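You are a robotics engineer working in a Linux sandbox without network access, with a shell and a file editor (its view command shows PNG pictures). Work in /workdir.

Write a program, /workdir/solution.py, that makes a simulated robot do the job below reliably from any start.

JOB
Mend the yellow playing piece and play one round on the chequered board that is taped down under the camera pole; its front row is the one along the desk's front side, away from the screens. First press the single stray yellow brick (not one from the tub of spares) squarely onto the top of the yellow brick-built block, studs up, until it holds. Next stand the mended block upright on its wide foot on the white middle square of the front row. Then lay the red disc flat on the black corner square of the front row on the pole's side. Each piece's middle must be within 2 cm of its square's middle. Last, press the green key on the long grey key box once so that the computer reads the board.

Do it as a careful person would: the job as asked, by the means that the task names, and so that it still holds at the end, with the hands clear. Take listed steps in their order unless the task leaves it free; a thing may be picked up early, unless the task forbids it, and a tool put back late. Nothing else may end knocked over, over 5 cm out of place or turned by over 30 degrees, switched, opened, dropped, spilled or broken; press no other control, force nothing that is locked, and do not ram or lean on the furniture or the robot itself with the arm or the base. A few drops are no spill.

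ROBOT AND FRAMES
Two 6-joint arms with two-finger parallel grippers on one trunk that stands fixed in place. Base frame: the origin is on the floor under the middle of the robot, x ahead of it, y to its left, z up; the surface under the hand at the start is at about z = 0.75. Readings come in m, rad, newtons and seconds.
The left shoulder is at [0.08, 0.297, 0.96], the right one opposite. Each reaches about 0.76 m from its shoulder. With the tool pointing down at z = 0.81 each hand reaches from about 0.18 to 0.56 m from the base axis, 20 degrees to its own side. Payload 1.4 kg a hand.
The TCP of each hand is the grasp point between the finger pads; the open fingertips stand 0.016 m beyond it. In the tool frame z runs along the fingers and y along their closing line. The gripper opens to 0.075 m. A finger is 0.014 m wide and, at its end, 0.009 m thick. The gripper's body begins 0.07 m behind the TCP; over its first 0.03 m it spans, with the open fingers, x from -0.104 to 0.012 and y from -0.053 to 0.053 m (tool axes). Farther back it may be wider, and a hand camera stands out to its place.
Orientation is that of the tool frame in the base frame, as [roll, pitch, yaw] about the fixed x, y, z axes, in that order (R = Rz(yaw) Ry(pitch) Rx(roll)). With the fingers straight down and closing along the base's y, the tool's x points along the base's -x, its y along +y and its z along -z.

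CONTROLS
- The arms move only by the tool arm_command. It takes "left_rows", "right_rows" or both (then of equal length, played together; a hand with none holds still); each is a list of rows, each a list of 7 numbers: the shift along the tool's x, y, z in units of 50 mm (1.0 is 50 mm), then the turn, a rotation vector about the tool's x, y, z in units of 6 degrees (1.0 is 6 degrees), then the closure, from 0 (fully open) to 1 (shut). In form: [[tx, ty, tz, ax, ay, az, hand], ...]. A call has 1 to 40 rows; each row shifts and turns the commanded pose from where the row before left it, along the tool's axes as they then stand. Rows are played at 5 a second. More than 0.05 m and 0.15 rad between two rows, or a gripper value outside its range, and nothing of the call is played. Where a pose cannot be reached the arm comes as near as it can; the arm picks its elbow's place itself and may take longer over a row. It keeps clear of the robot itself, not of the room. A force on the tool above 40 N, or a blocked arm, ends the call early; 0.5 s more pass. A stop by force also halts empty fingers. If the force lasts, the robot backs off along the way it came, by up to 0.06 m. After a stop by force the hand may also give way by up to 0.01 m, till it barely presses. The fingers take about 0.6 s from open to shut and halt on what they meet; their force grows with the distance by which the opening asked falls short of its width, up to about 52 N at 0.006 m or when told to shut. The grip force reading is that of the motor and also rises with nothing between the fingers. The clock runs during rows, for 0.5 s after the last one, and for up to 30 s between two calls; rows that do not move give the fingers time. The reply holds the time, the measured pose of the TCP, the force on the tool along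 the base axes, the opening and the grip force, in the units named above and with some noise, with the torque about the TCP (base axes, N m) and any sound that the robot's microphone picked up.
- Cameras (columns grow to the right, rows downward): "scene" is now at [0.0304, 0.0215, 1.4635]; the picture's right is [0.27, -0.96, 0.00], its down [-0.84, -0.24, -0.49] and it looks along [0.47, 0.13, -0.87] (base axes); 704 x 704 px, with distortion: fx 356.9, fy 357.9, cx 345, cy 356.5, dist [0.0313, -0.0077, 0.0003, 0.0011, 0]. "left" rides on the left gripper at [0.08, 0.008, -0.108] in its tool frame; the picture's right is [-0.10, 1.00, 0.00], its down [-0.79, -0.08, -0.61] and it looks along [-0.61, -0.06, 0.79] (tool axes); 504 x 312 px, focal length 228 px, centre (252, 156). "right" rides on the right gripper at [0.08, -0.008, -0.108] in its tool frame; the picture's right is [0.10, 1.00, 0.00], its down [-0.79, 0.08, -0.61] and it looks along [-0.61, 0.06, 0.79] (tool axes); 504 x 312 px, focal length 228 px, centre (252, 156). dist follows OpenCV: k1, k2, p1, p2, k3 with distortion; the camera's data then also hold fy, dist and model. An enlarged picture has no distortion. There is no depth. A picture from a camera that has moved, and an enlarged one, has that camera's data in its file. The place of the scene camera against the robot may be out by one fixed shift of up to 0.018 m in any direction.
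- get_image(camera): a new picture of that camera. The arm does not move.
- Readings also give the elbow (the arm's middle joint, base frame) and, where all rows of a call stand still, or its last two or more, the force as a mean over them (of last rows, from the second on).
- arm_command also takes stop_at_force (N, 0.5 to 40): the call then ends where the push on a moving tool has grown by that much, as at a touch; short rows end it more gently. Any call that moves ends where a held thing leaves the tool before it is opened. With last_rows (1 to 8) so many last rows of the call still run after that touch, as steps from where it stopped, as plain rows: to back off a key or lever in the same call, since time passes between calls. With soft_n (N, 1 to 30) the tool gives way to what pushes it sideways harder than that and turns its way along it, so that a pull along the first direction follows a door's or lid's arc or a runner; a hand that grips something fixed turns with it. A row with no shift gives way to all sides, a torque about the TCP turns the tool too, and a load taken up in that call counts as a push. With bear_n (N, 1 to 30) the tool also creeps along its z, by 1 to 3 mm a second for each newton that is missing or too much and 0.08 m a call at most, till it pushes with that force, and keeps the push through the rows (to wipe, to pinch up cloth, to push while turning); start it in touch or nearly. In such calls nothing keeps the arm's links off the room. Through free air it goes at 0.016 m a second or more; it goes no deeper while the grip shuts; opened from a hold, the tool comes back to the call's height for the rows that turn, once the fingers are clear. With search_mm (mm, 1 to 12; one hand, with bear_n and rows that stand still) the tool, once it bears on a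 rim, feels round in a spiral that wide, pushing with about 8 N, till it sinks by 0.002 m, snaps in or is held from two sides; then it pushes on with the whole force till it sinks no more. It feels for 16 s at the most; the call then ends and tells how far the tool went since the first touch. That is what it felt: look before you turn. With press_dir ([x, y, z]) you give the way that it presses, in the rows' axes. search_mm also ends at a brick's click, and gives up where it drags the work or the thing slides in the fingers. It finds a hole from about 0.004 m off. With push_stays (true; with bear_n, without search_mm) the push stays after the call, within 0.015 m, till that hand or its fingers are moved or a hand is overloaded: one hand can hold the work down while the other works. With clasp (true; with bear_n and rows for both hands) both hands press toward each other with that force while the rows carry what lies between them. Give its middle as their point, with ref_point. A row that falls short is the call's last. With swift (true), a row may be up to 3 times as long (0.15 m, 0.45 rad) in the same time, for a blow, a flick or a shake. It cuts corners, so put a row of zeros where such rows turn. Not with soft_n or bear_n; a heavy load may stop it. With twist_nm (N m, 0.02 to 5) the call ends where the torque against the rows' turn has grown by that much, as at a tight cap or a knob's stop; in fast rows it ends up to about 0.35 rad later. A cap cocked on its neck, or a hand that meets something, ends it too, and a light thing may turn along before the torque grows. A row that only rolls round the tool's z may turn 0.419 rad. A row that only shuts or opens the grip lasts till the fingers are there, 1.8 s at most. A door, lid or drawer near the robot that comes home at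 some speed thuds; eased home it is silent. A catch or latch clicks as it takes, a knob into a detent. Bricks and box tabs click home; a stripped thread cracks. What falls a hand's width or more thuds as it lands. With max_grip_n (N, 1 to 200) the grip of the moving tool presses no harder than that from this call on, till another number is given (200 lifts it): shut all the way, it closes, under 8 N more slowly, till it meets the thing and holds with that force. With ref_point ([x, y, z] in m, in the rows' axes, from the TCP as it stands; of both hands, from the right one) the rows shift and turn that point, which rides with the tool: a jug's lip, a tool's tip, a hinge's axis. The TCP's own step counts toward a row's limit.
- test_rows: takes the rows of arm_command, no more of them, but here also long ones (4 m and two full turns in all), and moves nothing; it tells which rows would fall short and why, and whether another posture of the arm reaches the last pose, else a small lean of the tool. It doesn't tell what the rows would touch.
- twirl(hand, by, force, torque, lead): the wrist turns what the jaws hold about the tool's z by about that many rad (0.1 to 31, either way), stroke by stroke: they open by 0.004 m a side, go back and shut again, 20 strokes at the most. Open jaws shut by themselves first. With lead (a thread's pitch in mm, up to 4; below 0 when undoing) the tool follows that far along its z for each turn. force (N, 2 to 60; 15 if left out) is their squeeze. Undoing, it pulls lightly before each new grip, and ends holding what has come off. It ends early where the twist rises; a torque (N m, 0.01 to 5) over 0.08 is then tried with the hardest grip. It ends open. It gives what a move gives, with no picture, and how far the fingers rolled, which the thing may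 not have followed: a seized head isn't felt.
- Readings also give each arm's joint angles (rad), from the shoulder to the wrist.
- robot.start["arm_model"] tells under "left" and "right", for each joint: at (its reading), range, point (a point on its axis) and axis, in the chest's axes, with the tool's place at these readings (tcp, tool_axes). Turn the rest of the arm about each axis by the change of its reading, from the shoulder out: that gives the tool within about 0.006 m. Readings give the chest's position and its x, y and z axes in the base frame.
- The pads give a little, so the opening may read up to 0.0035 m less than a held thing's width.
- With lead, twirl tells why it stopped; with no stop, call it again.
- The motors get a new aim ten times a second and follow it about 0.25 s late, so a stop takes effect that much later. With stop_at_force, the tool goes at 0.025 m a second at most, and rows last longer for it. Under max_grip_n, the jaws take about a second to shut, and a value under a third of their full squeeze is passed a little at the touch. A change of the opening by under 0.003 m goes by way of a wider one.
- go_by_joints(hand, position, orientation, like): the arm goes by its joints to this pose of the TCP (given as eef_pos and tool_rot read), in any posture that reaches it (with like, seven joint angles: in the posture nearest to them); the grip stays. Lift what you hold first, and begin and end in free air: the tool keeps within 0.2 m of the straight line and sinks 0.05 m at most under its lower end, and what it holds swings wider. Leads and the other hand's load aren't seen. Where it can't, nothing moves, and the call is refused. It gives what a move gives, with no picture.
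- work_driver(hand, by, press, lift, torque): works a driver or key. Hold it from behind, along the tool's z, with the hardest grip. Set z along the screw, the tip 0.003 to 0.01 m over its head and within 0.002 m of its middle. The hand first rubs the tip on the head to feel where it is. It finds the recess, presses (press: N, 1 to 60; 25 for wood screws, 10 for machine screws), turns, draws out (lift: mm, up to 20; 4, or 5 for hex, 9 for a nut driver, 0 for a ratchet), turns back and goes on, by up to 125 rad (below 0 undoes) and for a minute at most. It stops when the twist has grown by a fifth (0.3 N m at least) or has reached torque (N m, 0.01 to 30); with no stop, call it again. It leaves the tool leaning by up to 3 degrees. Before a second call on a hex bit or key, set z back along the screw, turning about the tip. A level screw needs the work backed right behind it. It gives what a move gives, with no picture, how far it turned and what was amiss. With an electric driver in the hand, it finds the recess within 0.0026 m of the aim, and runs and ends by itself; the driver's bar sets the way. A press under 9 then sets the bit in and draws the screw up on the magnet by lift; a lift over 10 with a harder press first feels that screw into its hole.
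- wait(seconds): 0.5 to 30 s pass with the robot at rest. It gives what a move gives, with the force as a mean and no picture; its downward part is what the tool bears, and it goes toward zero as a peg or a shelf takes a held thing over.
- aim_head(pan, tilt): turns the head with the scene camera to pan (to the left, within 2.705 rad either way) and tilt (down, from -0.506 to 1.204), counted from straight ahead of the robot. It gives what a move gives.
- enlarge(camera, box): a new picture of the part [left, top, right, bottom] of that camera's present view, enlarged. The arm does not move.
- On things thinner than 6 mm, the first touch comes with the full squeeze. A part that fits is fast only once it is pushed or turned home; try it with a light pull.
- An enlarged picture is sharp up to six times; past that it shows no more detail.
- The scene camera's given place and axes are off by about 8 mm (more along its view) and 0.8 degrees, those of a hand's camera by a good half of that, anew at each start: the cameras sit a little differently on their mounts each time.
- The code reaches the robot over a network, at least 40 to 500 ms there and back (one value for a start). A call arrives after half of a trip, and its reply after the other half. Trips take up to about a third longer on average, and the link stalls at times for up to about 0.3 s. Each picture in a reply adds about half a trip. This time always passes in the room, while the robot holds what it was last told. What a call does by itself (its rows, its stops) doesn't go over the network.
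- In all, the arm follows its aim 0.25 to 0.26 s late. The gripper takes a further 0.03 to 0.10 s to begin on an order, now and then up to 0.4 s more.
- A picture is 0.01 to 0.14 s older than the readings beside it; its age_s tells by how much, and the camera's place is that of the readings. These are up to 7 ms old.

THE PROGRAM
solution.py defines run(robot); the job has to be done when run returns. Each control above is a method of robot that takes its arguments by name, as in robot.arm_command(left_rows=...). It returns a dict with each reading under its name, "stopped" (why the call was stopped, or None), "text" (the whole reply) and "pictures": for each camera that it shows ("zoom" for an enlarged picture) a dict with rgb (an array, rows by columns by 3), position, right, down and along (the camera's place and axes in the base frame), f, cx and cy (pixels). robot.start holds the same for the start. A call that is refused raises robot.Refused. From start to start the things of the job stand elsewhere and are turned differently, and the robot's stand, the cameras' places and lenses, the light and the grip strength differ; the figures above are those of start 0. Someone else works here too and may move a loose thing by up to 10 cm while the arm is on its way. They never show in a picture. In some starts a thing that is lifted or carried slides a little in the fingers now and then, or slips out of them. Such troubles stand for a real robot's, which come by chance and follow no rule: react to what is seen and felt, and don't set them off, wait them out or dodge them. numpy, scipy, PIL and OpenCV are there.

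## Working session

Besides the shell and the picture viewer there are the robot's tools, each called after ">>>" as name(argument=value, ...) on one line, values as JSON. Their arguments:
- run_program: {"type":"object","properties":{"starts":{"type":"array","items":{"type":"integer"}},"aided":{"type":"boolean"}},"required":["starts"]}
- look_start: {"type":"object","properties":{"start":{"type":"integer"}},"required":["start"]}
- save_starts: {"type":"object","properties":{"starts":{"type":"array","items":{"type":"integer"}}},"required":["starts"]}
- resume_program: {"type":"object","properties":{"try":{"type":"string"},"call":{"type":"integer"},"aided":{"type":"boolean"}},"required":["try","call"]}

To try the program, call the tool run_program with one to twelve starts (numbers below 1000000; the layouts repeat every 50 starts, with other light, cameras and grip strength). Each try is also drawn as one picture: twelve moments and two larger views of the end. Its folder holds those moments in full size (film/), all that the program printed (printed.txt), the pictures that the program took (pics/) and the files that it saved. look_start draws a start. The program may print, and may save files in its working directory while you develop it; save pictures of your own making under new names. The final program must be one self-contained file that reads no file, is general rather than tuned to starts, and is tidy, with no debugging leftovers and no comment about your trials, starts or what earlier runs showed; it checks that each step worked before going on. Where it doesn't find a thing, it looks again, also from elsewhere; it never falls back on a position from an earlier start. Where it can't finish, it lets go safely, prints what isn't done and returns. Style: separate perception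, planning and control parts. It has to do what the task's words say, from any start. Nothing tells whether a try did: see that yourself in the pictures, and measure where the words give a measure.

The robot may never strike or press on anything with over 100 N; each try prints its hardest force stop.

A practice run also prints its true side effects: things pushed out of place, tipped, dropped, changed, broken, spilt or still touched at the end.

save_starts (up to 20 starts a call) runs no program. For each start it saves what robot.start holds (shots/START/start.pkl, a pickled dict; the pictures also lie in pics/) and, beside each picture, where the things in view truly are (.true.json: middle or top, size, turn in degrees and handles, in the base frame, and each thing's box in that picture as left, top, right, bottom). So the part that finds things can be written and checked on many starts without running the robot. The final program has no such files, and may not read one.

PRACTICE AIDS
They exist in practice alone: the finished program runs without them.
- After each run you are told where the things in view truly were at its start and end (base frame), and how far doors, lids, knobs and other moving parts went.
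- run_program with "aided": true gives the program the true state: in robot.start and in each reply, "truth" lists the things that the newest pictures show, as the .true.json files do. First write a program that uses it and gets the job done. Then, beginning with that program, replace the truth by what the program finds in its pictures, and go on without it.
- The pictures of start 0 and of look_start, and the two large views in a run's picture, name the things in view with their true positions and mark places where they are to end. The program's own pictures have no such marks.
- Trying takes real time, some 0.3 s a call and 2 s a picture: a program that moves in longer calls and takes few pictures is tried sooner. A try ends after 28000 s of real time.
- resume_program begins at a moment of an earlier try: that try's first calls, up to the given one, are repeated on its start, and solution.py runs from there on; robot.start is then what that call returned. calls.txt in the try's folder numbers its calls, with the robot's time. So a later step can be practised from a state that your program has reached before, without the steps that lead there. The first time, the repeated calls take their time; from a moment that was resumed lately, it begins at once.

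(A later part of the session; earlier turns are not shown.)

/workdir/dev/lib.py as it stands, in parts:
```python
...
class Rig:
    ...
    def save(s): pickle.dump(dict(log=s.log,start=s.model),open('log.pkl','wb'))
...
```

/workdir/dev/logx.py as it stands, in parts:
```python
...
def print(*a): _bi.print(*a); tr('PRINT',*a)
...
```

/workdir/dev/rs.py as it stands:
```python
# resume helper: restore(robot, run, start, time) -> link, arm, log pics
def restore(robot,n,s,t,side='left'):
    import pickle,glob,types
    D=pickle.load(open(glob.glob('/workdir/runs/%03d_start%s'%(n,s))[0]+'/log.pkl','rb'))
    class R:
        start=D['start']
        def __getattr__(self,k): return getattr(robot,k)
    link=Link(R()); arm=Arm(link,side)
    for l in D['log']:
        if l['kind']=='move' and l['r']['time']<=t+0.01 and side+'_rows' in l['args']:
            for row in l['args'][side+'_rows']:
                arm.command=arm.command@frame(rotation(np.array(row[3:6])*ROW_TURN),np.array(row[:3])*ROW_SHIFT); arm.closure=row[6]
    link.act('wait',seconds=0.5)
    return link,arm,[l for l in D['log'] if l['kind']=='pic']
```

>>> run_program(starts=[40,41,42,43,44,45,46,47,48,49])

```text
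start 40: the program ran to its end; ended at 283 s after 190 calls; force stops 0; side effects: none; picture: runs/046_start40/film.png
truly, at the start (base frame, m): middle brick middle [0.412, 0.024, 0.774], turned -75.0 degrees; block middle [0.404, 0.022, 0.755], turned -75.0 degrees; front centre square top [0.529, 0.113, 0.753], turned -90.0 degrees; disc middle [0.314, -0.091, 0.753], turned 74.0 degrees; front right square top [0.529, 0.055, 0.753], turned -90.0 degrees; read key middle [0.549, -0.194, 0.782], slid to -0.0 (shut 0.0, open 0.002); top brick middle [0.32, 0.18, 0.755], turned -90.0 degrees; lower brick middle [0.412, 0.024, 0.764], turned -75.0 degrees; foot brick middle [0.42, 0.026, 0.755], turned -75.0 degrees; hint key middle [0.549, -0.228, 0.781], slid to -0.0 (shut 0.0, open 0.002); new key middle [0.549, -0.262, 0.781], slid to -0.0 (shut 0.0, open 0.002); key box middle [0.545, -0.27, 0.765], turned -90.0 degrees; camera shutter middle [0.573, 0.091, 1.225], slid to 0.022 (shut 0.0, open 0.022); level dial middle [0.547, -0.34, 0.788], turned to 0.0 degrees (shut 0.0, open 70.0); white wire middle [0.55, 0.45, 0.754]; camera lead middle [0.709, -0.176, 1.079]
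truly, at the end (base frame, m): middle brick middle [0.529, 0.117, 0.777], turned -15.0 degrees; block middle [0.527, 0.11, 0.758], turned -15.0 degrees; front centre square top [0.529, 0.113, 0.753], turned -90.0 degrees; disc middle [0.53, 0.052, 0.756], turned 76.0 degrees; front right square top [0.529, 0.055, 0.753], turned -90.0 degrees; read key middle [0.549, -0.194, 0.782], slid to -0.0 (shut 0.0, open 0.002); level dial middle [0.547, -0.34, 0.788], turned to 0.0 degrees (shut 0.0, open 70.0); save key middle [0.549, -0.296, 0.781], slid to -0.0 (shut 0.0, open 0.002); new key middle [0.549, -0.262, 0.781], slid to -0.0 (shut 0.0, open 0.002); key box middle [0.545, -0.27, 0.765], turned -90.0 degrees; white wire middle [0.55, 0.45, 0.754]; hint key middle [0.549, -0.228, 0.781], slid to -0.0 (shut 0.0, open 0.002); piece tray middle [0.575, -0.485, 0.761], turned -90.0 degrees; red wire middle [0.589, 0.468, 0.754]; top brick middle [0.529, 0.117, 0.787], turned -15.0 degrees; lower brick middle [0.529, 0.117, 0.768], turned -15.0 degrees
truly, parts that move: read key slides from 0 (shut) to 2 (open) mm: -0 at the start, -0 to 1.5 on the way, -0 at the end; hint key slides from 0 (shut) to 2 (open) mm: -0 at the start, -0 to -0 on the way, -0 at the end; new key slides from 0 (shut) to 2 (open) mm: -0 at the start, -0 to -0 on the way, -0 at the end; camera shutter slides from 0 (shut) to 22 (open) mm: 22 at the start, 22 to 22 on the way, 22 at the end; level dial turns from 0 (shut) to 70 (open) degrees: 0 at the start, 0 to 0 on the way, 0 at the end; save key slides from 0 (shut) to 2 (open) mm: -0 at the start, -0 to -0 on the way, -0 at the end; upright monitor power key slides from 0 (shut) to 2 (open) mm: -0 at the start, -0 to -0 on the way, -0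 at the end
All steps are done.

start 41: the program ran to its end; ended at 325 s after 217 calls; force stops 0; side effects: none; picture: runs/046_start41/film.png
truly, at the start (base frame, m): middle brick middle [0.344, 0.124, 0.774], turned 134.0 degrees; front centre square top [0.529, 0.113, 0.753], turned -90.0 degrees; disc middle [0.266, -0.148, 0.753], turned -159.0 degrees; front right square top [0.529, 0.055, 0.753], turned -90.0 degrees; read key middle [0.549, -0.194, 0.782], slid to -0.0 (shut 0.0, open 0.002); lower brick middle [0.344, 0.124, 0.764], turned 134.0 degrees; foot brick middle [0.338, 0.118, 0.755], turned 134.0 degrees; top brick middle [0.32, 0.18, 0.755], turned -90.0 degrees; hint key middle [0.549, -0.228, 0.781], slid to -0.0 (shut 0.0, open 0.002); new key middle [0.549, -0.262, 0.781], slid to -0.0 (shut 0.0, open 0.002); camera shutter middle [0.573, 0.091, 1.225], slid to 0.022 (shut 0.0, open 0.022); key box middle [0.545, -0.27, 0.765], turned -90.0 degrees; save key middle [0.549, -0.296, 0.781], slid to -0.0 (shut 0.0, open 0.002); level dial middle [0.547, -0.34, 0.788], turned to 0.0 degrees (shut 0.0, open 70.0); camera lead middle [0.709, -0.176, 1.079]
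truly, at the end (base frame, m): middle brick middle [0.533, 0.116, 0.777], turned 165.0 degrees; block middle [0.535, 0.124, 0.758], turned 165.0 degrees; front centre square top [0.529, 0.113, 0.753], turned -90.0 degrees; disc middle [0.534, 0.051, 0.756], turned -143.0 degrees; front right square top [0.529, 0.055, 0.753], turned -90.0 degrees; read key middle [0.549, -0.194, 0.782], slid to -0.0 (shut 0.0, open 0.002); level dial middle [0.547, -0.34, 0.788], turned to 0.0 degrees (shut 0.0, open 70.0); save key middle [0.549, -0.296, 0.781], slid to -0.0 (shut 0.0, open 0.002); new key middle [0.549, -0.262, 0.781], slid to -0.0 (shut 0.0, open 0.002); key box middle [0.545, -0.27, 0.765], turned -90.0 degrees; white wire middle [0.55, 0.45, 0.754]; hint key middle [0.549, -0.228, 0.781], slid to -0.0 (shut 0.0, open 0.002); piece tray middle [0.575, -0.485, 0.761], turned -90.0 degrees; red wire middle [0.589, 0.468, 0.754]; top brick middle [0.533, 0.116, 0.787], turned -15.0 degrees; lower brick middle [0.533, 0.116, 0.768], turned 165.0 degrees
truly, parts that move: read key slides from 0 (shut) to 2 (open) mm: -0 at the start, -0 to 1.5 on the way, -0 at the end; hint key slides from 0 (shut) to 2 (open) mm: -0 at the start, -0 to -0 on the way, -0 at the end; new key slides from 0 (shut) to 2 (open) mm: -0 at the start, -0 to -0 on the way, -0 at the end; camera shutter slides from 0 (shut) to 22 (open) mm: 22 at the start, 22 to 22 on the way, 22 at the end; save key slides from 0 (shut) to 2 (open) mm: -0 at the start, -0 to -0 on the way, -0 at the end; level dial turns from 0 (shut) to 70 (open) degrees: 0 at the start, 0 to 0 on the way, 0 at the end; computer power key slides from 0 (shut) to 2 (open) mm: -0 at the start, -0 to -0 on the way, -0 at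 the end
All steps are done.

start 42: the program ran to its end; ended at 339 s after 192 calls; force stops 0; side effects: none; picture: runs/046_start42/film.png
truly, at the start (base frame, m): middle brick middle [0.406, -0.064, 0.774], turned 13.0 degrees; block middle [0.408, -0.072, 0.755], turned 13.0 degrees; front centre square top [0.579, 0.063, 0.753], turned -90.0 degrees; disc middle [0.398, -0.151, 0.753], turned 115.0 degrees; front right square top [0.579, 0.005, 0.753], turned -90.0 degrees; read key middle [0.599, -0.244, 0.782], slid to -0.0 (shut 0.0, open 0.002); top brick middle [0.37, 0.13, 0.755], turned -90.0 degrees; lower brick middle [0.406, -0.064, 0.764], turned 13.0 degrees; foot brick middle [0.404, -0.056, 0.755], turned 13.0 degrees; hint key middle [0.599, -0.278, 0.781], slid to -0.0 (shut 0.0, open 0.002); new key middle [0.599, -0.312, 0.781], slid to -0.0 (shut 0.0, open 0.002); key box middle [0.595, -0.32, 0.765], turned -90.0 degrees; save key middle [0.599, -0.346, 0.781], slid to -0.0 (shut 0.0, open 0.002); level dial middle [0.597, -0.39, 0.788], turned to 0.0 degrees (shut 0.0, open 70.0); camera shutter middle [0.623, 0.041, 1.225], slid to 0.022 (shut 0.0, open 0.022); camera lead middle [0.759, -0.226, 1.079]
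truly, at the end (base frame, m): middle brick middle [0.581, 0.067, 0.777], turned 60.0 degrees; block middle [0.588, 0.063, 0.758], turned 60.0 degrees; front centre square top [0.579, 0.063, 0.753], turned -90.0 degrees; disc middle [0.58, 0.005, 0.756], turned 69.0 degrees; front right square top [0.579, 0.005, 0.753], turned -90.0 degrees; read key middle [0.599, -0.244, 0.782], slid to -0.0 (shut 0.0, open 0.002); level dial middle [0.597, -0.39, 0.788], turned to 0.0 degrees (shut 0.0, open 70.0); save key middle [0.599, -0.346, 0.781], slid to -0.0 (shut 0.0, open 0.002); new key middle [0.599, -0.312, 0.781], slid to -0.0 (shut 0.0, open 0.002); key box middle [0.595, -0.32, 0.765], turned -90.0 degrees; hint key middle [0.599, -0.278, 0.781], slid to -0.0 (shut 0.0, open 0.002); white wire middle [0.6, 0.4, 0.754]; red wire middle [0.639, 0.418, 0.754]; piece tray middle [0.625, -0.535, 0.761], turned -90.0 degrees; computer mouse middle [0.57, 0.635, 0.769], turned -82.0 degrees
truly, parts that move: read key slides from 0 (shut) to 2 (open) mm: -0 at the start, -0 to 1.5 on the way, -0 at the end; hint key slides from 0 (shut) to 2 (open) mm: -0 at the start, -0 to -0 on the way, -0 at the end; new key slides from 0 (shut) to 2 (open) mm: -0 at the start, -0 to -0 on the way, -0 at the end; save key slides from 0 (shut) to 2 (open) mm: -0 at the start, -0 to -0 on the way, -0 at the end; level dial turns from 0 (shut) to 70 (open) degrees: 0 at the start, 0 to 0 on the way, 0 at the end; camera shutter slides from 0 (shut) to 22 (open) mm: 22 at the start, 22 to 22 on the way, 22 at the end; upright monitor power key slides from 0 (shut) to 2 (open) mm: -0 at the start, -0 to -0 on the way, -0 at the end; wide monitor power key slides from 0 (shut) to 2 (open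) mm: -0 at the start, -0 to -0 on the way, -0 at the end
All steps are done.

start 43: the program ran to its end; ended at 341 s after 235 calls; force stops 0; side effects: none; picture: runs/046_start43/film.png
truly, at the start (base frame, m): middle brick middle [0.426, 0.008, 0.774], turned -167.0 degrees; block middle [0.425, 0.016, 0.755], turned -167.0 degrees; front centre square top [0.529, 0.063, 0.753], turned -90.0 degrees; disc middle [0.314, -0.051, 0.753], turned -50.0 degrees; front right square top [0.529, 0.005, 0.753], turned -90.0 degrees; read key middle [0.549, -0.244, 0.782], slid to -0.0 (shut 0.0, open 0.002); top brick middle [0.32, 0.13, 0.755], turned -90.0 degrees; lower brick middle [0.426, 0.008, 0.764], turned -167.0 degrees; foot brick middle [0.428, 0.0, 0.755], turned -167.0 degrees; hint key middle [0.549, -0.278, 0.781], slid to -0.0 (shut 0.0, open 0.002); new key middle [0.549, -0.312, 0.781], slid to -0.0 (shut 0.0, open 0.002); key box middle [0.545, -0.32, 0.765], turned -90.0 degrees; save key middle [0.549, -0.346, 0.781], slid to -0.0 (shut 0.0, open 0.002); white wire middle [0.55, 0.4, 0.754]; camera shutter middle [0.573, 0.041, 1.225], slid to 0.022 (shut 0.0, open 0.022); level dial middle [0.547, -0.39, 0.788], turned to 0.0 degrees (shut 0.0, open 70.0)
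truly, at the end (base frame, m): middle brick middle [0.528, 0.067, 0.777], turned 150.0 degrees; block middle [0.532, 0.073, 0.758], turned 150.0 degrees; front centre square top [0.529, 0.063, 0.753], turned -90.0 degrees; disc middle [0.534, 0.001, 0.756], turned -112.0 degrees; front right square top [0.529, 0.005, 0.753], turned -90.0 degrees; read key middle [0.549, -0.244, 0.782], slid to -0.0 (shut 0.0, open 0.002); level dial middle [0.547, -0.39, 0.788], turned to 0.0 degrees (shut 0.0, open 70.0); save key middle [0.549, -0.346, 0.781], slid to -0.0 (shut 0.0, open 0.002); new key middle [0.549, -0.312, 0.781], slid to -0.0 (shut 0.0, open 0.002); key box middle [0.545, -0.32, 0.765], turned -90.0 degrees; hint key middle [0.549, -0.278, 0.781], slid to -0.0 (shut 0.0, open 0.002); white wire middle [0.55, 0.4, 0.754]; red wire middle [0.589, 0.418, 0.754]; piece tray middle [0.575, -0.535, 0.761], turned -90.0 degrees; computer mouse middle [0.52, 0.635, 0.769], turned -82.0 degrees
truly, parts that move: read key slides from 0 (shut) to 2 (open) mm: -0 at the start, -0 to 1.5 on the way, -0 at the end; hint key slides from 0 (shut) to 2 (open) mm: -0 at the start, -0 to -0 on the way, -0 at the end; new key slides from 0 (shut) to 2 (open) mm: -0 at the start, -0 to -0 on the way, -0 at the end; save key slides from 0 (shut) to 2 (open) mm: -0 at the start, -0 to -0 on the way, -0 at the end; camera shutter slides from 0 (shut) to 22 (open) mm: 22 at the start, 22 to 22 on the way, 22 at the end; level dial turns from 0 (shut) to 70 (open) degrees: 0 at the start, 0 to 0 on the way, 0 at the end; wide monitor power key slides from 0 (shut) to 2 (open) mm: -0 at the start, -0 to -0 on the way, -0 at the end
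All steps are done.

start 44: the program ran to its end; ended at 354 s after 194 calls; force stops 0; side effects: none; picture: runs/046_start44/film.png
truly, at the start (base frame, m): middle brick middle [0.298, -0.034, 0.774], turned -157.0 degrees; block middle [0.295, -0.027, 0.755], turned -157.0 degrees; front centre square top [0.479, 0.113, 0.753], turned -90.0 degrees; disc middle [0.286, -0.099, 0.753], turned -65.0 degrees; front right square top [0.479, 0.055, 0.753], turned -90.0 degrees; read key middle [0.499, -0.194, 0.782], slid to -0.0 (shut 0.0, open 0.002); top brick middle [0.27, 0.18, 0.755], turned -90.0 degrees; lower brick middle [0.298, -0.034, 0.764], turned -157.0 degrees; foot brick middle [0.301, -0.041, 0.755], turned -157.0 degrees; hint key middle [0.499, -0.228, 0.781], slid to -0.0 (shut 0.0, open 0.002); new key middle [0.499, -0.262, 0.781], slid to -0.0 (shut 0.0, open 0.002); key box middle [0.495, -0.27, 0.765], turned -90.0 degrees; save key middle [0.499, -0.296, 0.781], slid to -0.0 (shut 0.0, open 0.002); camera shutter middle [0.523, 0.091, 1.225], slid to 0.022 (shut 0.0, open 0.022); level dial middle [0.497, -0.34, 0.788], turned to 0.0 degrees (shut 0.0, open 70.0); white wire middle [0.5, 0.45, 0.754]
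truly, at the end (base frame, m): middle brick middle [0.477, 0.121, 0.777], turned 60.0 degrees; block middle [0.484, 0.117, 0.758], turned 60.0 degrees; front centre square top [0.479, 0.113, 0.753], turned -90.0 degrees; disc middle [0.477, 0.052, 0.756], turned 128.0 degrees; front right square top [0.479, 0.055, 0.753], turned -90.0 degrees; read key middle [0.499, -0.194, 0.782], slid to -0.0 (shut 0.0, open 0.002); level dial middle [0.497, -0.34, 0.788], turned to 0.0 degrees (shut 0.0, open 70.0); save key middle [0.499, -0.296, 0.781], slid to -0.0 (shut 0.0, open 0.002); new key middle [0.499, -0.262, 0.781], slid to -0.0 (shut 0.0, open 0.002); key box middle [0.495, -0.27, 0.765], turned -90.0 degrees; white wire middle [0.5, 0.45, 0.754]; hint key middle [0.499, -0.228, 0.781], slid to -0.0 (shut 0.0, open 0.002); piece tray middle [0.525, -0.485, 0.761], turned -90.0 degrees; red wire middle [0.539, 0.468, 0.754]; top brick middle [0.477, 0.121, 0.787], turned -120.0 degrees; foot brick middle [0.47, 0.125, 0.758], turned 60.0 degrees
truly, parts that move: read key slides from 0 (shut) to 2 (open) mm: -0 at the start, -0 to 1.5 on the way, -0 at the end; hint key slides from 0 (shut) to 2 (open) mm: -0 at the start, -0 to -0 on the way, -0 at the end; new key slides from 0 (shut) to 2 (open) mm: -0 at the start, -0 to -0 on the way, -0 at the end; save key slides from 0 (shut) to 2 (open) mm: -0 at the start, -0 to -0 on the way, -0 at the end; camera shutter slides from 0 (shut) to 22 (open) mm: 22 at the start, 22 to 22 on the way, 22 at the end; level dial turns from 0 (shut) to 70 (open) degrees: 0 at the start, 0 to 0 on the way, 0 at the end
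All steps are done.

start 45: the program ran to its end; ended at 461 s after 244 calls; force stops 0; side effects: none; picture: runs/046_start45/film.png
truly, at the start (base frame, m): middle brick middle [0.213, 0.026, 0.774], turned 38.0 degrees; block middle [0.218, 0.02, 0.755], turned 38.0 degrees; front centre square top [0.479, 0.113, 0.753], turned -90.0 degrees; disc middle [0.292, -0.166, 0.753], turned 17.0 degrees; front right square top [0.479, 0.055, 0.753], turned -90.0 degrees; read key middle [0.499, -0.194, 0.782], slid to -0.0 (shut 0.0, open 0.002); top brick middle [0.27, 0.18, 0.755], turned -90.0 degrees; lower brick middle [0.213, 0.026, 0.764], turned 38.0 degrees; foot brick middle [0.208, 0.032, 0.755], turned 38.0 degrees; camera shutter middle [0.523, 0.091, 1.225], slid to 0.022 (shut 0.0, open 0.022); hint key middle [0.499, -0.228, 0.781], slid to -0.0 (shut 0.0, open 0.002); new key middle [0.499, -0.262, 0.781], slid to -0.0 (shut 0.0, open 0.002); key box middle [0.495, -0.27, 0.765], turned -90.0 degrees; save key middle [0.499, -0.296, 0.781], slid to -0.0 (shut 0.0, open 0.002); level dial middle [0.497, -0.34, 0.788], turned to 0.0 degrees (shut 0.0, open 70.0); camera lead middle [0.659, -0.176, 1.079]
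truly, at the end (base frame, m): middle brick middle [0.479, 0.121, 0.777], turned -30.0 degrees; block middle [0.475, 0.114, 0.758], turned -30.0 degrees; front centre square top [0.479, 0.113, 0.753], turned -90.0 degrees; disc middle [0.481, 0.053, 0.756], turned 12.0 degrees; front right square top [0.479, 0.055, 0.753], turned -90.0 degrees; read key middle [0.499, -0.194, 0.782], slid to -0.0 (shut 0.0, open 0.002); level dial middle [0.497, -0.34, 0.788], turned to 0.0 degrees (shut 0.0, open 70.0); save key middle [0.499, -0.296, 0.781], slid to -0.0 (shut 0.0, open 0.002); new key middle [0.499, -0.262, 0.781], slid to -0.0 (shut 0.0, open 0.002); key box middle [0.495, -0.27, 0.765], turned -90.0 degrees; white wire middle [0.5, 0.45, 0.754]; hint key middle [0.499, -0.228, 0.781], slid to -0.0 (shut 0.0, open 0.002); piece tray middle [0.525, -0.485, 0.761], turned -90.0 degrees; red wire middle [0.539, 0.468, 0.754]; top brick middle [0.479, 0.121, 0.787], turned -30.0 degrees; lower brick middle [0.479, 0.121, 0.768], turned -30.0 degrees
truly, parts that move: read key slides from 0 (shut) to 2 (open) mm: -0 at the start, -0 to 1.5 on the way, -0 at the end; camera shutter slides from 0 (shut) to 22 (open) mm: 22 at the start, 22 to 22 on the way, 22 at the end; hint key slides from 0 (shut) to 2 (open) mm: -0 at the start, -0 to -0 on the way, -0 at the end; new key slides from 0 (shut) to 2 (open) mm: -0 at the start, -0 to -0 on the way, -0 at the end; save key slides from 0 (shut) to 2 (open) mm: -0 at the start, -0 to -0 on the way, -0 at the end; level dial turns from 0 (shut) to 70 (open) degrees: 0 at the start, 0 to 0 on the way, 0 at the end; kitchen scale tare button slides from 0 (shut) to 2 (open) mm: -0 at the start, -0 to -0 on the way, -0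 at the end; upright monitor power key slides from 0 (shut) to 2 (open) mm: -0 at the start, -0 to -0 on the way, -0 at the end
All steps are done.

start 46: the program ran to its end; ended at 329 s after 201 calls; force stops 0; side effects: none; picture: runs/046_start46/film.png
truly, at the start (base frame, m): middle brick middle [0.303, 0.065, 0.774], turned 63.0 degrees; block middle [0.31, 0.061, 0.755], turned 63.0 degrees; front centre square top [0.529, 0.113, 0.753], turned -90.0 degrees; disc middle [0.373, -0.172, 0.753], turned -29.0 degrees; front right square top [0.529, 0.055, 0.753], turned -90.0 degrees; read key middle [0.549, -0.194, 0.782], slid to -0.0 (shut 0.0, open 0.002); lower brick middle [0.303, 0.065, 0.764], turned 63.0 degrees; foot brick middle [0.296, 0.069, 0.755], turned 63.0 degrees; top brick middle [0.32, 0.18, 0.755], turned -90.0 degrees; hint key middle [0.549, -0.228, 0.781], slid to -0.0 (shut 0.0, open 0.002); new key middle [0.549, -0.262, 0.781], slid to -0.0 (shut 0.0, open 0.002); key box middle [0.545, -0.27, 0.765], turned -90.0 degrees; save key middle [0.549, -0.296, 0.781], slid to -0.0 (shut 0.0, open 0.002); level dial middle [0.547, -0.34, 0.788], turned to 0.0 degrees (shut 0.0, open 70.0); camera lead middle [0.709, -0.176, 1.079]; camera shutter middle [0.573, 0.091, 1.225], slid to 0.022 (shut 0.0, open 0.022)
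truly, at the end (base frame, m): middle brick middle [0.531, 0.119, 0.777], turned 166.0 degrees; block middle [0.532, 0.127, 0.758], turned 166.0 degrees; front centre square top [0.529, 0.113, 0.753], turned -90.0 degrees; disc middle [0.531, 0.05, 0.756], turned 47.0 degrees; front right square top [0.529, 0.055, 0.753], turned -90.0 degrees; read key middle [0.549, -0.194, 0.782], slid to -0.0 (shut 0.0, open 0.002); level dial middle [0.547, -0.34, 0.788], turned to 0.0 degrees (shut 0.0, open 70.0); save key middle [0.549, -0.296, 0.781], slid to -0.0 (shut 0.0, open 0.002); new key middle [0.549, -0.262, 0.781], slid to -0.0 (shut 0.0, open 0.002); key box middle [0.545, -0.27, 0.765], turned -90.0 degrees; white wire middle [0.55, 0.45, 0.754]; hint key middle [0.549, -0.228, 0.781], slid to -0.0 (shut 0.0, open 0.002); piece tray middle [0.575, -0.485, 0.761], turned -90.0 degrees; red wire middle [0.589, 0.468, 0.754]; top brick middle [0.531, 0.119, 0.787], turned -14.0 degrees; lower brick middle [0.531, 0.119, 0.768], turned 166.0 degrees
truly, parts that move: read key slides from 0 (shut) to 2 (open) mm: -0 at the start, -0 to 1.5 on the way, -0 at the end; hint key slides from 0 (shut) to 2 (open) mm: -0 at the start, -0 to -0 on the way, -0 at the end; new key slides from 0 (shut) to 2 (open) mm: -0 at the start, -0 to -0 on the way, -0 at the end; save key slides from 0 (shut) to 2 (open) mm: -0 at the start, -0 to -0 on the way, -0 at the end; level dial turns from 0 (shut) to 70 (open) degrees: 0 at the start, 0 to 0 on the way, 0 at the end; camera shutter slides from 0 (shut) to 22 (open) mm: 22 at the start, 22 to 22 on the way, 22 at the end; upright monitor power key slides from 0 (shut) to 2 (open) mm: -0 at the start, -0 to -0 on the way, -0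 at the end
All steps are done.

start 47: the program ran to its end; ended at 2506 s after 1332 calls; force stops 0; side effects: block/lower was pushed out of place; block/lower came off; picture: runs/046_start47/film.png
truly, at the start (base frame, m): middle brick middle [0.385, 0.032, 0.776], turned -103.0 degrees; block middle [0.38, 0.034, 0.756], turned -103.0 degrees; front centre square top [0.479, 0.163, 0.753], turned -90.0 degrees; disc middle [0.348, -0.11, 0.753], turned -88.0 degrees; front right square top [0.479, 0.105, 0.753], turned -90.0 degrees; read key middle [0.499, -0.144, 0.782], slid to -0.0 (shut 0.0, open 0.002); top brick middle [0.27, 0.23, 0.755], turned -90.0 degrees; lower brick middle [0.386, 0.032, 0.767], turned -103.0 degrees; hint key middle [0.499, -0.178, 0.781], slid to -0.0 (shut 0.0, open 0.002); camera shutter middle [0.523, 0.141, 1.225], slid to 0.022 (shut 0.0, open 0.022); new key middle [0.499, -0.212, 0.781], slid to -0.0 (shut 0.0, open 0.002); key box middle [0.495, -0.22, 0.765], turned -90.0 degrees; save key middle [0.499, -0.246, 0.781], slid to -0.0 (shut 0.0, open 0.002); level dial middle [0.497, -0.29, 0.788], turned to 0.0 degrees (shut 0.0, open 70.0); camera lead middle [0.659, -0.126, 1.079]
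truly, at the end (base frame, m): middle brick middle [0.481, 0.171, 0.777], turned -45.0 degrees; block middle [0.371, 0.036, 0.755], turned -103.0 degrees; front centre square top [0.479, 0.163, 0.753], turned -90.0 degrees; disc middle [0.348, -0.11, 0.753], turned -88.0 degrees; front right square top [0.479, 0.105, 0.753], turned -90.0 degrees; read key middle [0.499, -0.144, 0.782], slid to -0.0 (shut 0.0, open 0.002); level dial middle [0.497, -0.29, 0.788], turned to 0.0 degrees (shut 0.0, open 70.0); save key middle [0.499, -0.246, 0.781], slid to -0.0 (shut 0.0, open 0.002); white wire middle [0.5, 0.5, 0.754]; new key middle [0.499, -0.212, 0.781], slid to -0.0 (shut 0.0, open 0.002); key box middle [0.495, -0.22, 0.765], turned -90.0 degrees; piece tray middle [0.525, -0.435, 0.761], turned -90.0 degrees; top brick middle [0.481, 0.171, 0.787], turned -45.0 degrees; hint key middle [0.499, -0.178, 0.781], slid to -0.0 (shut 0.0, open 0.002); lower brick middle [0.481, 0.171, 0.768], turned -45.0 degrees; red wire middle [0.539, 0.518, 0.754]
truly, parts that move: read key slides from 0 (shut) to 2 (open) mm: -0 at the start, -0 to -0 on the way, -0 at the end; hint key slides from 0 (shut) to 2 (open) mm: -0 at the start, -0 to -0 on the way, -0 at the end; camera shutter slides from 0 (shut) to 22 (open) mm: 22 at the start, 22 to 22 on the way, 22 at the end; new key slides from 0 (shut) to 2 (open) mm: -0 at the start, -0 to -0 on the way, -0 at the end; save key slides from 0 (shut) to 2 (open) mm: -0 at the start, -0 to -0 on the way, -0 at the end; level dial turns from 0 (shut) to 70 (open) degrees: 0 at the start, 0 to 0 on the way, 0 at the end; wide monitor power key slides from 0 (shut) to 2 (open) mm: -0 at the start, -0 to -0 on the way, -0 at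 the end; upright monitor power key slides from 0 (shut) to 2 (open) mm: -0 at the start, -0 to -0 on the way, -0 at the end
Setback: the block is not where it was
Setback: the mended block is not where it was
Setback: the mended block is askew in the fingers
Setback: the mended block is not where it was
Setback: the mended block is not where it was
Setback: not all of the pieces were found
Setback: not all of the pieces were found
Setback: not all of the pieces were found
Setback: not all of the pieces were found
Setback: not all of the pieces were found
Setback: not all of the pieces were found
Setback: not all of the pieces were found
Setback: not all of the pieces were found
Setback: not all of the pieces were found
Setback: not all of the pieces were found
Setback: not all of the pieces were found
Setback: not all of the pieces were found
Setback: not all of the pieces were found
Setback: not all of the pieces were found
Setback: not all of the pieces were found
Setback: not all of the pieces were found
Setback: not all of the pieces were found
Not done: stand the block on its square; lay the disc on its square; press the green key

start 48: the program ran to its end; ended at 356 s after 190 calls; force stops 0; side effects: none; picture: runs/046_start48/film.png
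truly, at the start (base frame, m): middle brick middle [0.284, 0.084, 0.774], turned -151.0 degrees; block middle [0.28, 0.091, 0.755], turned -151.0 degrees; front centre square top [0.579, 0.163, 0.753], turned -90.0 degrees; disc middle [0.364, 0.045, 0.753], turned -111.0 degrees; front right square top [0.579, 0.105, 0.753], turned -90.0 degrees; read key middle [0.599, -0.144, 0.782], slid to -0.0 (shut 0.0, open 0.002); lower brick middle [0.284, 0.084, 0.764], turned -151.0 degrees; foot brick middle [0.288, 0.077, 0.755], turned -151.0 degrees; top brick middle [0.37, 0.23, 0.755], turned -90.0 degrees; camera shutter middle [0.623, 0.141, 1.225], slid to 0.022 (shut 0.0, open 0.022); hint key middle [0.599, -0.178, 0.781], slid to -0.0 (shut 0.0, open 0.002); new key middle [0.599, -0.212, 0.781], slid to -0.0 (shut 0.0, open 0.002); key box middle [0.595, -0.22, 0.765], turned -90.0 degrees; save key middle [0.599, -0.246, 0.781], slid to -0.0 (shut 0.0, open 0.002); level dial middle [0.597, -0.29, 0.788], turned to 0.0 degrees (shut 0.0, open 70.0)
truly, at the end (base frame, m): middle brick middle [0.579, 0.168, 0.777], turned -105.0 degrees; block middle [0.571, 0.17, 0.758], turned -105.0 degrees; front centre square top [0.579, 0.163, 0.753], turned -90.0 degrees; disc middle [0.581, 0.1, 0.756], turned -68.0 degrees; front right square top [0.579, 0.105, 0.753], turned -90.0 degrees; read key middle [0.599, -0.144, 0.782], slid to -0.0 (shut 0.0, open 0.002); level dial middle [0.597, -0.29, 0.788], turned to 0.0 degrees (shut 0.0, open 70.0); save key middle [0.599, -0.246, 0.781], slid to -0.0 (shut 0.0, open 0.002); new key middle [0.599, -0.212, 0.781], slid to -0.0 (shut 0.0, open 0.002); white wire middle [0.6, 0.5, 0.754]; key box middle [0.595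, -0.22, 0.765], turned -90.0 degrees; top brick middle [0.579, 0.168, 0.787], turned -105.0 degrees; piece tray middle [0.625, -0.435, 0.761], turned -90.0 degrees; lower brick middle [0.579, 0.168, 0.768], turned -105.0 degrees; hint key middle [0.599, -0.178, 0.781], slid to -0.0 (shut 0.0, open 0.002); foot brick middle [0.587, 0.166, 0.758], turned -105.0 degrees
truly, parts that move: read key slides from 0 (shut) to 2 (open) mm: -0 at the start, -0 to 1.5 on the way, -0 at the end; camera shutter slides from 0 (shut) to 22 (open) mm: 22 at the start, 22 to 22 on the way, 22 at the end; hint key slides from 0 (shut) to 2 (open) mm: -0 at the start, -0 to -0 on the way, -0 at the end; new key slides from 0 (shut) to 2 (open) mm: -0 at the start, -0 to -0 on the way, -0 at the end; save key slides from 0 (shut) to 2 (open) mm: -0 at the start, -0 to -0 on the way, -0 at the end; level dial turns from 0 (shut) to 70 (open) degrees: 0 at the start, 0 to 0 on the way, 0 at the end; upright monitor power key slides from 0 (shut) to 2 (open) mm: -0 at the start, -0 to -0 on the way, -0 at the end; brighter key slides from 0 (shut) to 2 (open) mm: -0 at the start, -0 to -0 on the way, -0 at the end
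All steps are done.

start 49: the program ran to its end; ended at 2528 s after 1352 calls; force stops 0; side effects: block/lower came off; picture: runs/046_start49/film.png
truly, at the start (base frame, m): middle brick middle [0.307, 0.034, 0.774], turned 153.0 degrees; block middle [0.311, 0.041, 0.755], turned 153.0 degrees; front centre square top [0.629, 0.113, 0.753], turned -90.0 degrees; disc middle [0.352, -0.169, 0.753], turned 18.0 degrees; front right square top [0.629, 0.055, 0.753], turned -90.0 degrees; read key middle [0.649, -0.194, 0.782], slid to -0.0 (shut 0.0, open 0.002); lower brick middle [0.307, 0.034, 0.764], turned 153.0 degrees; foot brick middle [0.303, 0.027, 0.755], turned 153.0 degrees; top brick middle [0.42, 0.18, 0.755], turned -90.0 degrees; hint key middle [0.649, -0.228, 0.781], slid to -0.0 (shut 0.0, open 0.002); new key middle [0.649, -0.262, 0.781], slid to -0.0 (shut 0.0, open 0.002); key box middle [0.645, -0.27, 0.765], turned -90.0 degrees; save key middle [0.649, -0.296, 0.781], slid to -0.0 (shut 0.0, open 0.002); level dial middle [0.647, -0.34, 0.788], turned to 0.0 degrees (shut 0.0, open 70.0)
truly, at the end (base frame, m): middle brick middle [0.635, 0.117, 0.777], turned -104.0 degrees; block middle [0.622, 0.12, 0.758], turned -105.0 degrees; front centre square top [0.629, 0.113, 0.753], turned -90.0 degrees; disc middle [0.352, -0.169, 0.753], turned 18.0 degrees; front right square top [0.629, 0.055, 0.753], turned -90.0 degrees; read key middle [0.649, -0.194, 0.782], slid to -0.0 (shut 0.0, open 0.002); white wire middle [0.65, 0.45, 0.754]; level dial middle [0.647, -0.34, 0.788], turned to 0.0 degrees (shut 0.0, open 70.0)
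truly, parts that move: read key slides from 0 (shut) to 2 (open) mm: -0 at the start, -0 to -0 on the way, -0 at the end; hint key slides from 0 (shut) to 2 (open) mm: -0 at the start, -0 to -0 on the way, -0 at the end; new key slides from 0 (shut) to 2 (open) mm: -0 at the start, -0 to -0 on the way, -0 at the end; save key slides from 0 (shut) to 2 (open) mm: -0 at the start, -0 to -0 on the way, -0 at the end; level dial turns from 0 (shut) to 70 (open) degrees: 0 at the start, 0 to 0 on the way, 0 at the end; wide monitor power key slides from 0 (shut) to 2 (open) mm: -0 at the start, -0 to -0 on the way, -0 at the end; brighter key slides from 0 (shut) to 2 (open) mm: -0 at the start, -0 to -0 on the way, -0 at the end; dimmer key slides from 0 (shut) to 2 (open) mm: -0 at the start, -0 to -0 on the way, -0 at the end
Setback: the block is not where it was
Setback: not all of the pieces were found
Setback: not all of the pieces were found
Setback: not all of the pieces were found
Setback: not all of the pieces were found
Setback: not all of the pieces were found
Setback: not all of the pieces were found
Setback: not all of the pieces were found
Setback: not all of the pieces were found
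Setback: the block is not where it was
Setback: not all of the pieces were found
Setback: not all of the pieces were found
Setback: not all of the pieces were found
Setback: not all of the pieces were found
Setback: not all of the pieces were found
Setback: not all of the pieces were found
Setback: not all of the pieces were found
Setback: not all of the pieces were found
Setback: not all of the pieces were found
Setback: not all of the pieces were found
Setback: not all of the pieces were found
Setback: not all of the pieces were found
Not done: press the brick onto the block; stand the block on its square; lay the disc on its square; press the green key
```

View /workdir/runs/046_start47/film.png

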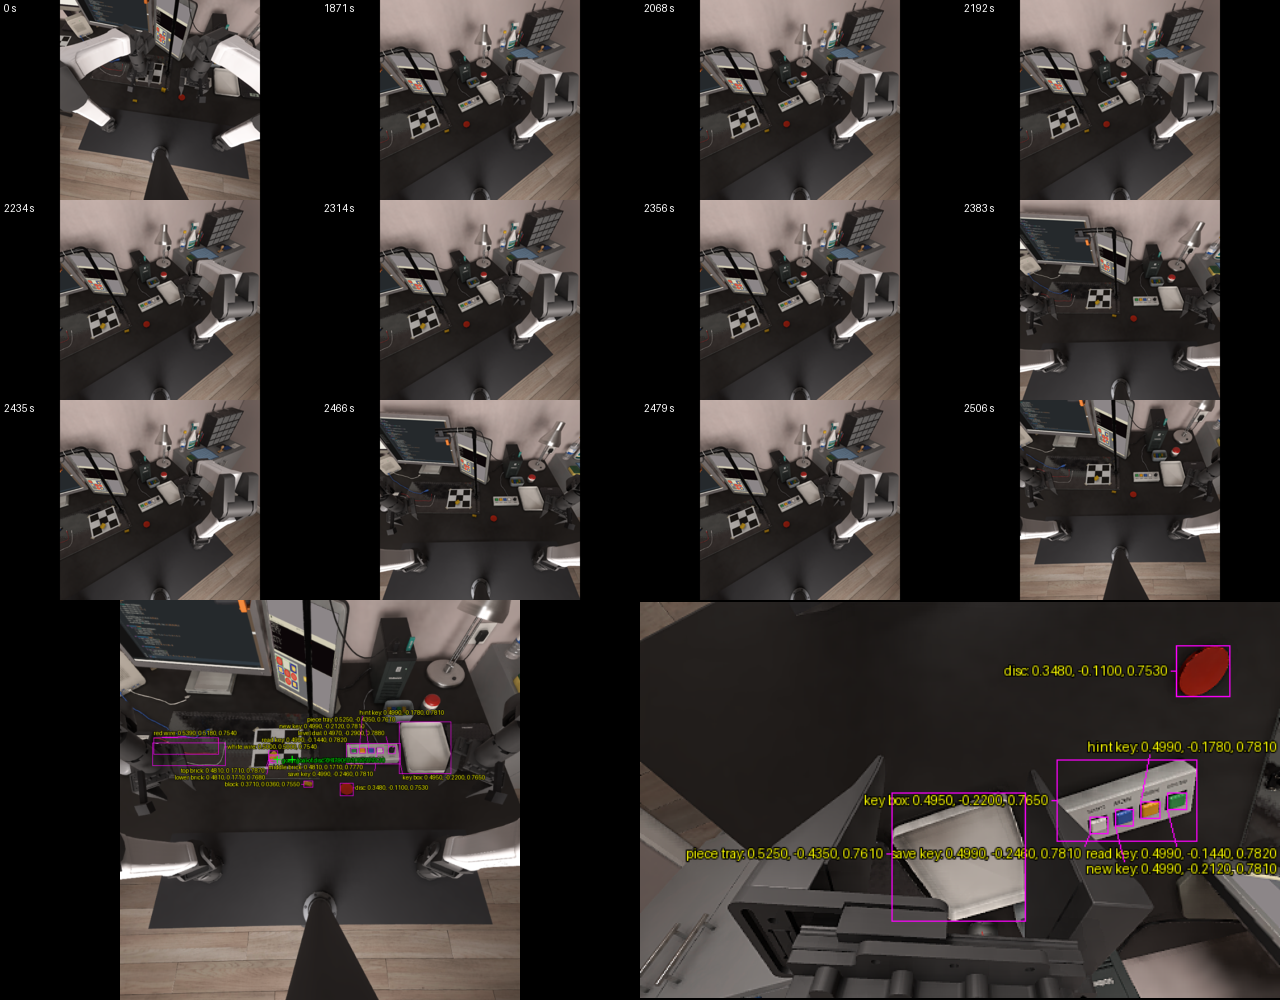

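```bash
cd /workdir; cp -r src old/src_046; ls runs/046_start47 runs/046_start47/pics | head -80; head -120 runs/046_start47/calls.txt | cut -c1-220
```

```text
runs/046_start47:
calls.txt
film
film.png
pics
printed.txt
solution.py

runs/046_start47/pics:
000_left.json
000_left.png
000_right.json
000_right.png
000_scene.json
000_scene.png
006_scene.json
006_scene.png
007_scene.json
007_scene.png
008_zoom.json
008_zoom.png
010_scene.json
010_scene.png
011_scene.json
011_scene.png
012_zoom.json
012_zoom.png
013_zoom.json
013_zoom.png
015_scene.json
015_scene.png
016_scene.json
016_scene.png
018_scene.json
018_scene.png
019_scene.json
019_scene.png
020_zoom.json
020_zoom.png
021_zoom.json
021_zoom.png
022_zoom.json
022_zoom.png
024_zoom.json
024_zoom.png
027_left.json
027_left.png
028_zoom.json
028_zoom.png
034_zoom.json
034_zoom.png
037_zoom.json
037_zoom.png
038_left.json
038_left.png
039_zoom.json
039_zoom.png
041_zoom.json
041_zoom.png
044_zoom.json
044_zoom.png
045_left.json
045_left.png
046_zoom.json
046_zoom.png
051_scene.json
051_scene.png
052_scene.json
052_scene.png
053_zoom.json
053_zoom.png
054_zoom.json
054_zoom.png
055_zoom.json
055_zoom.png
057_zoom.json
057_zoom.png
061_left.json
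061_left.png
062_zoom.json
1 7.0 s arm_command
2 12.5 s arm_command
3 13.8 s aim_head
4 13.9 s get_image
5 14.2 s get_image
6 16.1 s enlarge
7 18.7 s aim_head
8 18.8 s get_image
9 19.1 s get_image
10 19.3 s enlarge
11 20.0 s enlarge
12 21.6 s aim_head
13 21.7 s get_image
14 21.9 s get_image
15 23.2 s aim_head
16 23.3 s get_image
17 23.5 s get_image
18 23.9 s enlarge
19 26.7 s enlarge
20 28.8 s enlarge
21 29.1 s enlarge
22 36.8 s arm_command
23 36.9 s get_image
24 37.1 s enlarge
25 39.2 s arm_command
26 40.6 s arm_command
27 42.9 s arm_command
28 45.1 s arm_command
29 45.2 s enlarge
30 48.2 s arm_command
31 48.4 s enlarge
32 49.0 s get_image
33 49.2 s enlarge
34 52.3 s arm_command
35 52.5 s enlarge
36 55.7 s arm_command
37 55.8 s enlarge
38 56.6 s get_image
39 56.8 s enlarge
40 60.0 s arm_command
41 65.4 s arm_command
42 66.5 s aim_head
43 66.6 s get_image
44 66.8 s get_image
45 67.2 s enlarge
46 71.2 s enlarge
47 75.2 s enlarge
48 75.5 s enlarge
49 84.8 s arm_command
50 85.8 s arm_command
51 86.0 s get_image
52 86.2 s enlarge
53 87.8 s arm_command
54 89.5 s arm_command
55 91.7 s arm_command
56 91.8 s enlarge
57 93.8 s arm_command
58 94.0 s enlarge
59 95.5 s arm_command
60 96.7 s arm_command
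61 98.7 s arm_command
62 99.0 s enlarge
63 105.7 s arm_command
64 105.8 s enlarge
65 107.1 s get_image
66 107.3 s enlarge
67 109.1 s arm_command
68 111.3 s arm_command
69 113.5 s arm_command
70 113.7 s enlarge
71 114.1 s enlarge
72 116.7 s arm_command
73 119.0 s arm_command
74 121.2 s arm_command
75 121.3 s enlarge
76 124.0 s arm_command
77 126.2 s arm_command
78 128.4 s arm_command
79 128.5 s enlarge
80 130.7 s arm_command
81 130.8 s enlarge
82 133.4 s arm_command
83 135.5 s arm_command
84 135.7 s enlarge
85 138.0 s arm_command
86 138.1 s enlarge
87 138.7 s enlarge
88 141.9 s arm_command
89 142.1 s enlarge
90 144.6 s arm_command
91 144.8 s enlarge
92 147.5 s arm_command
93 149.6 s arm_command
94 149.7 s enlarge
95 152.1 s arm_command
96 152.2 s enlarge
97 152.6 s enlarge
98 155.4 s arm_command
99 156.6 s arm_command
100 157.8 s arm_command
101 159.1 s arm_command
102 160.3 s arm_command
103 161.5 s arm_command
104 162.8 s arm_command
105 164.0 s arm_command
106 165.3 s arm_command
107 166.5 s arm_command
108 167.7 s arm_command
109 168.9 s arm_command
110 171.4 s arm_command
111 180.2 s arm_command
112 182.0 s arm_command
113 183.1 s aim_head
114 183.2 s get_image
115 183.4 s get_image
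116 183.8 s enlarge
117 186.8 s enlarge
118 196.1 s arm_command
119 197.9 s arm_command
120 198.1 s get_image
```

```bash
cd /workdir; cat dev/mk.sh; cat dev/w.py | head -60; python3 - <<'E'
from PIL import Image
import glob
fs=sorted(glob.glob('/workdir/runs/046_start47/pics/*.png'))
print(len(fs))
names=['020_zoom','021_zoom','022_zoom','024_zoom','045_left','046_zoom','053_zoom','054_zoom','055_zoom']
ims=[Image.open(f'/workdir/runs/046_start47/pics/{n}.png').convert('RGB') for n in names]
W=Image.new('RGB',(1500,1500))
for i,im in enumerate(ims):
    im=im.resize((500,int(500*im.size[1]/im.size[0])))
    W.paste(im,((i%3)*500,(i//3)*500))
W.save('/workdir/dev/m1.png')
E
```

```text
#!/bin/bash
# mk.sh [experiment] : builds solution.py (with the logger)
cd /workdir; cat src/*.py ${1:+dev/rs.py dev/$1} dev/logx.py > solution.py; python3 -c "import ast;ast.parse(open('solution.py').read())"
# python3 w.py run[:start] sel cols scale [nofits] [fullsize]: montage of logged views with fits
import pickle,sys,glob; sys.path.insert(0,'/workdir/dev'); from mont import *
ims=[]
for spec in sys.argv[1].split('+'):
  for d in sorted(glob.glob("/workdir/runs/%03d_start%s"%(int(spec.split(":")[0]),(spec.split(":")+["*"])[1]))):
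    P=[l for l in pickle.load(open(d+'/log.pkl','rb'))['log'] if l['kind']=='pic']
    sel=sys.argv[2].split(',') if len(sys.argv)>2 and sys.argv[2] else None
    if sel: sel=[x for s in sel for x in ([str(i) for i in range(int(s.split('-')[0]),int(s.split('-')[1])+1)] if '-' in s else [s])]
    for k,l in enumerate(P):
      if sel is None or l['tag'] in sel or str(k) in sel:
        im=cv2.imdecode(l['view']['rgb'],1)
        if (len(sys.argv)<=5 or sys.argv[5]=='f') and l['fits']:
            f=max(l['fits'],key=lambda f:f[0])
            for u in f[3]: cv2.circle(im,tuple(np.round(np.clip(u,-999,999)*16).astype(int)),6 if im.shape[0]<400 else 20,(0,90,255),-1,cv2.LINE_AA,4)
        if im.shape[0]>312: im=cv2.resize(im,(312,312),interpolation=cv2.INTER_AREA) if len(sys.argv)<=6 else im
        cv2.putText(im,'s%s p%d %s %s'%(d.split('start')[1],k,l['tag'][:11],' '.join('%.2f'%f[0] for f in l['fits'])),(4,16),0,0.5,(0,255,255),1); ims.append(im)
mont(ims,int(sys.argv[3]) if len(sys.argv)>3 else 4,'/workdir/dev/m1.png',float(sys.argv[4]) if len(sys.argv)>4 else 0.8)
782
```

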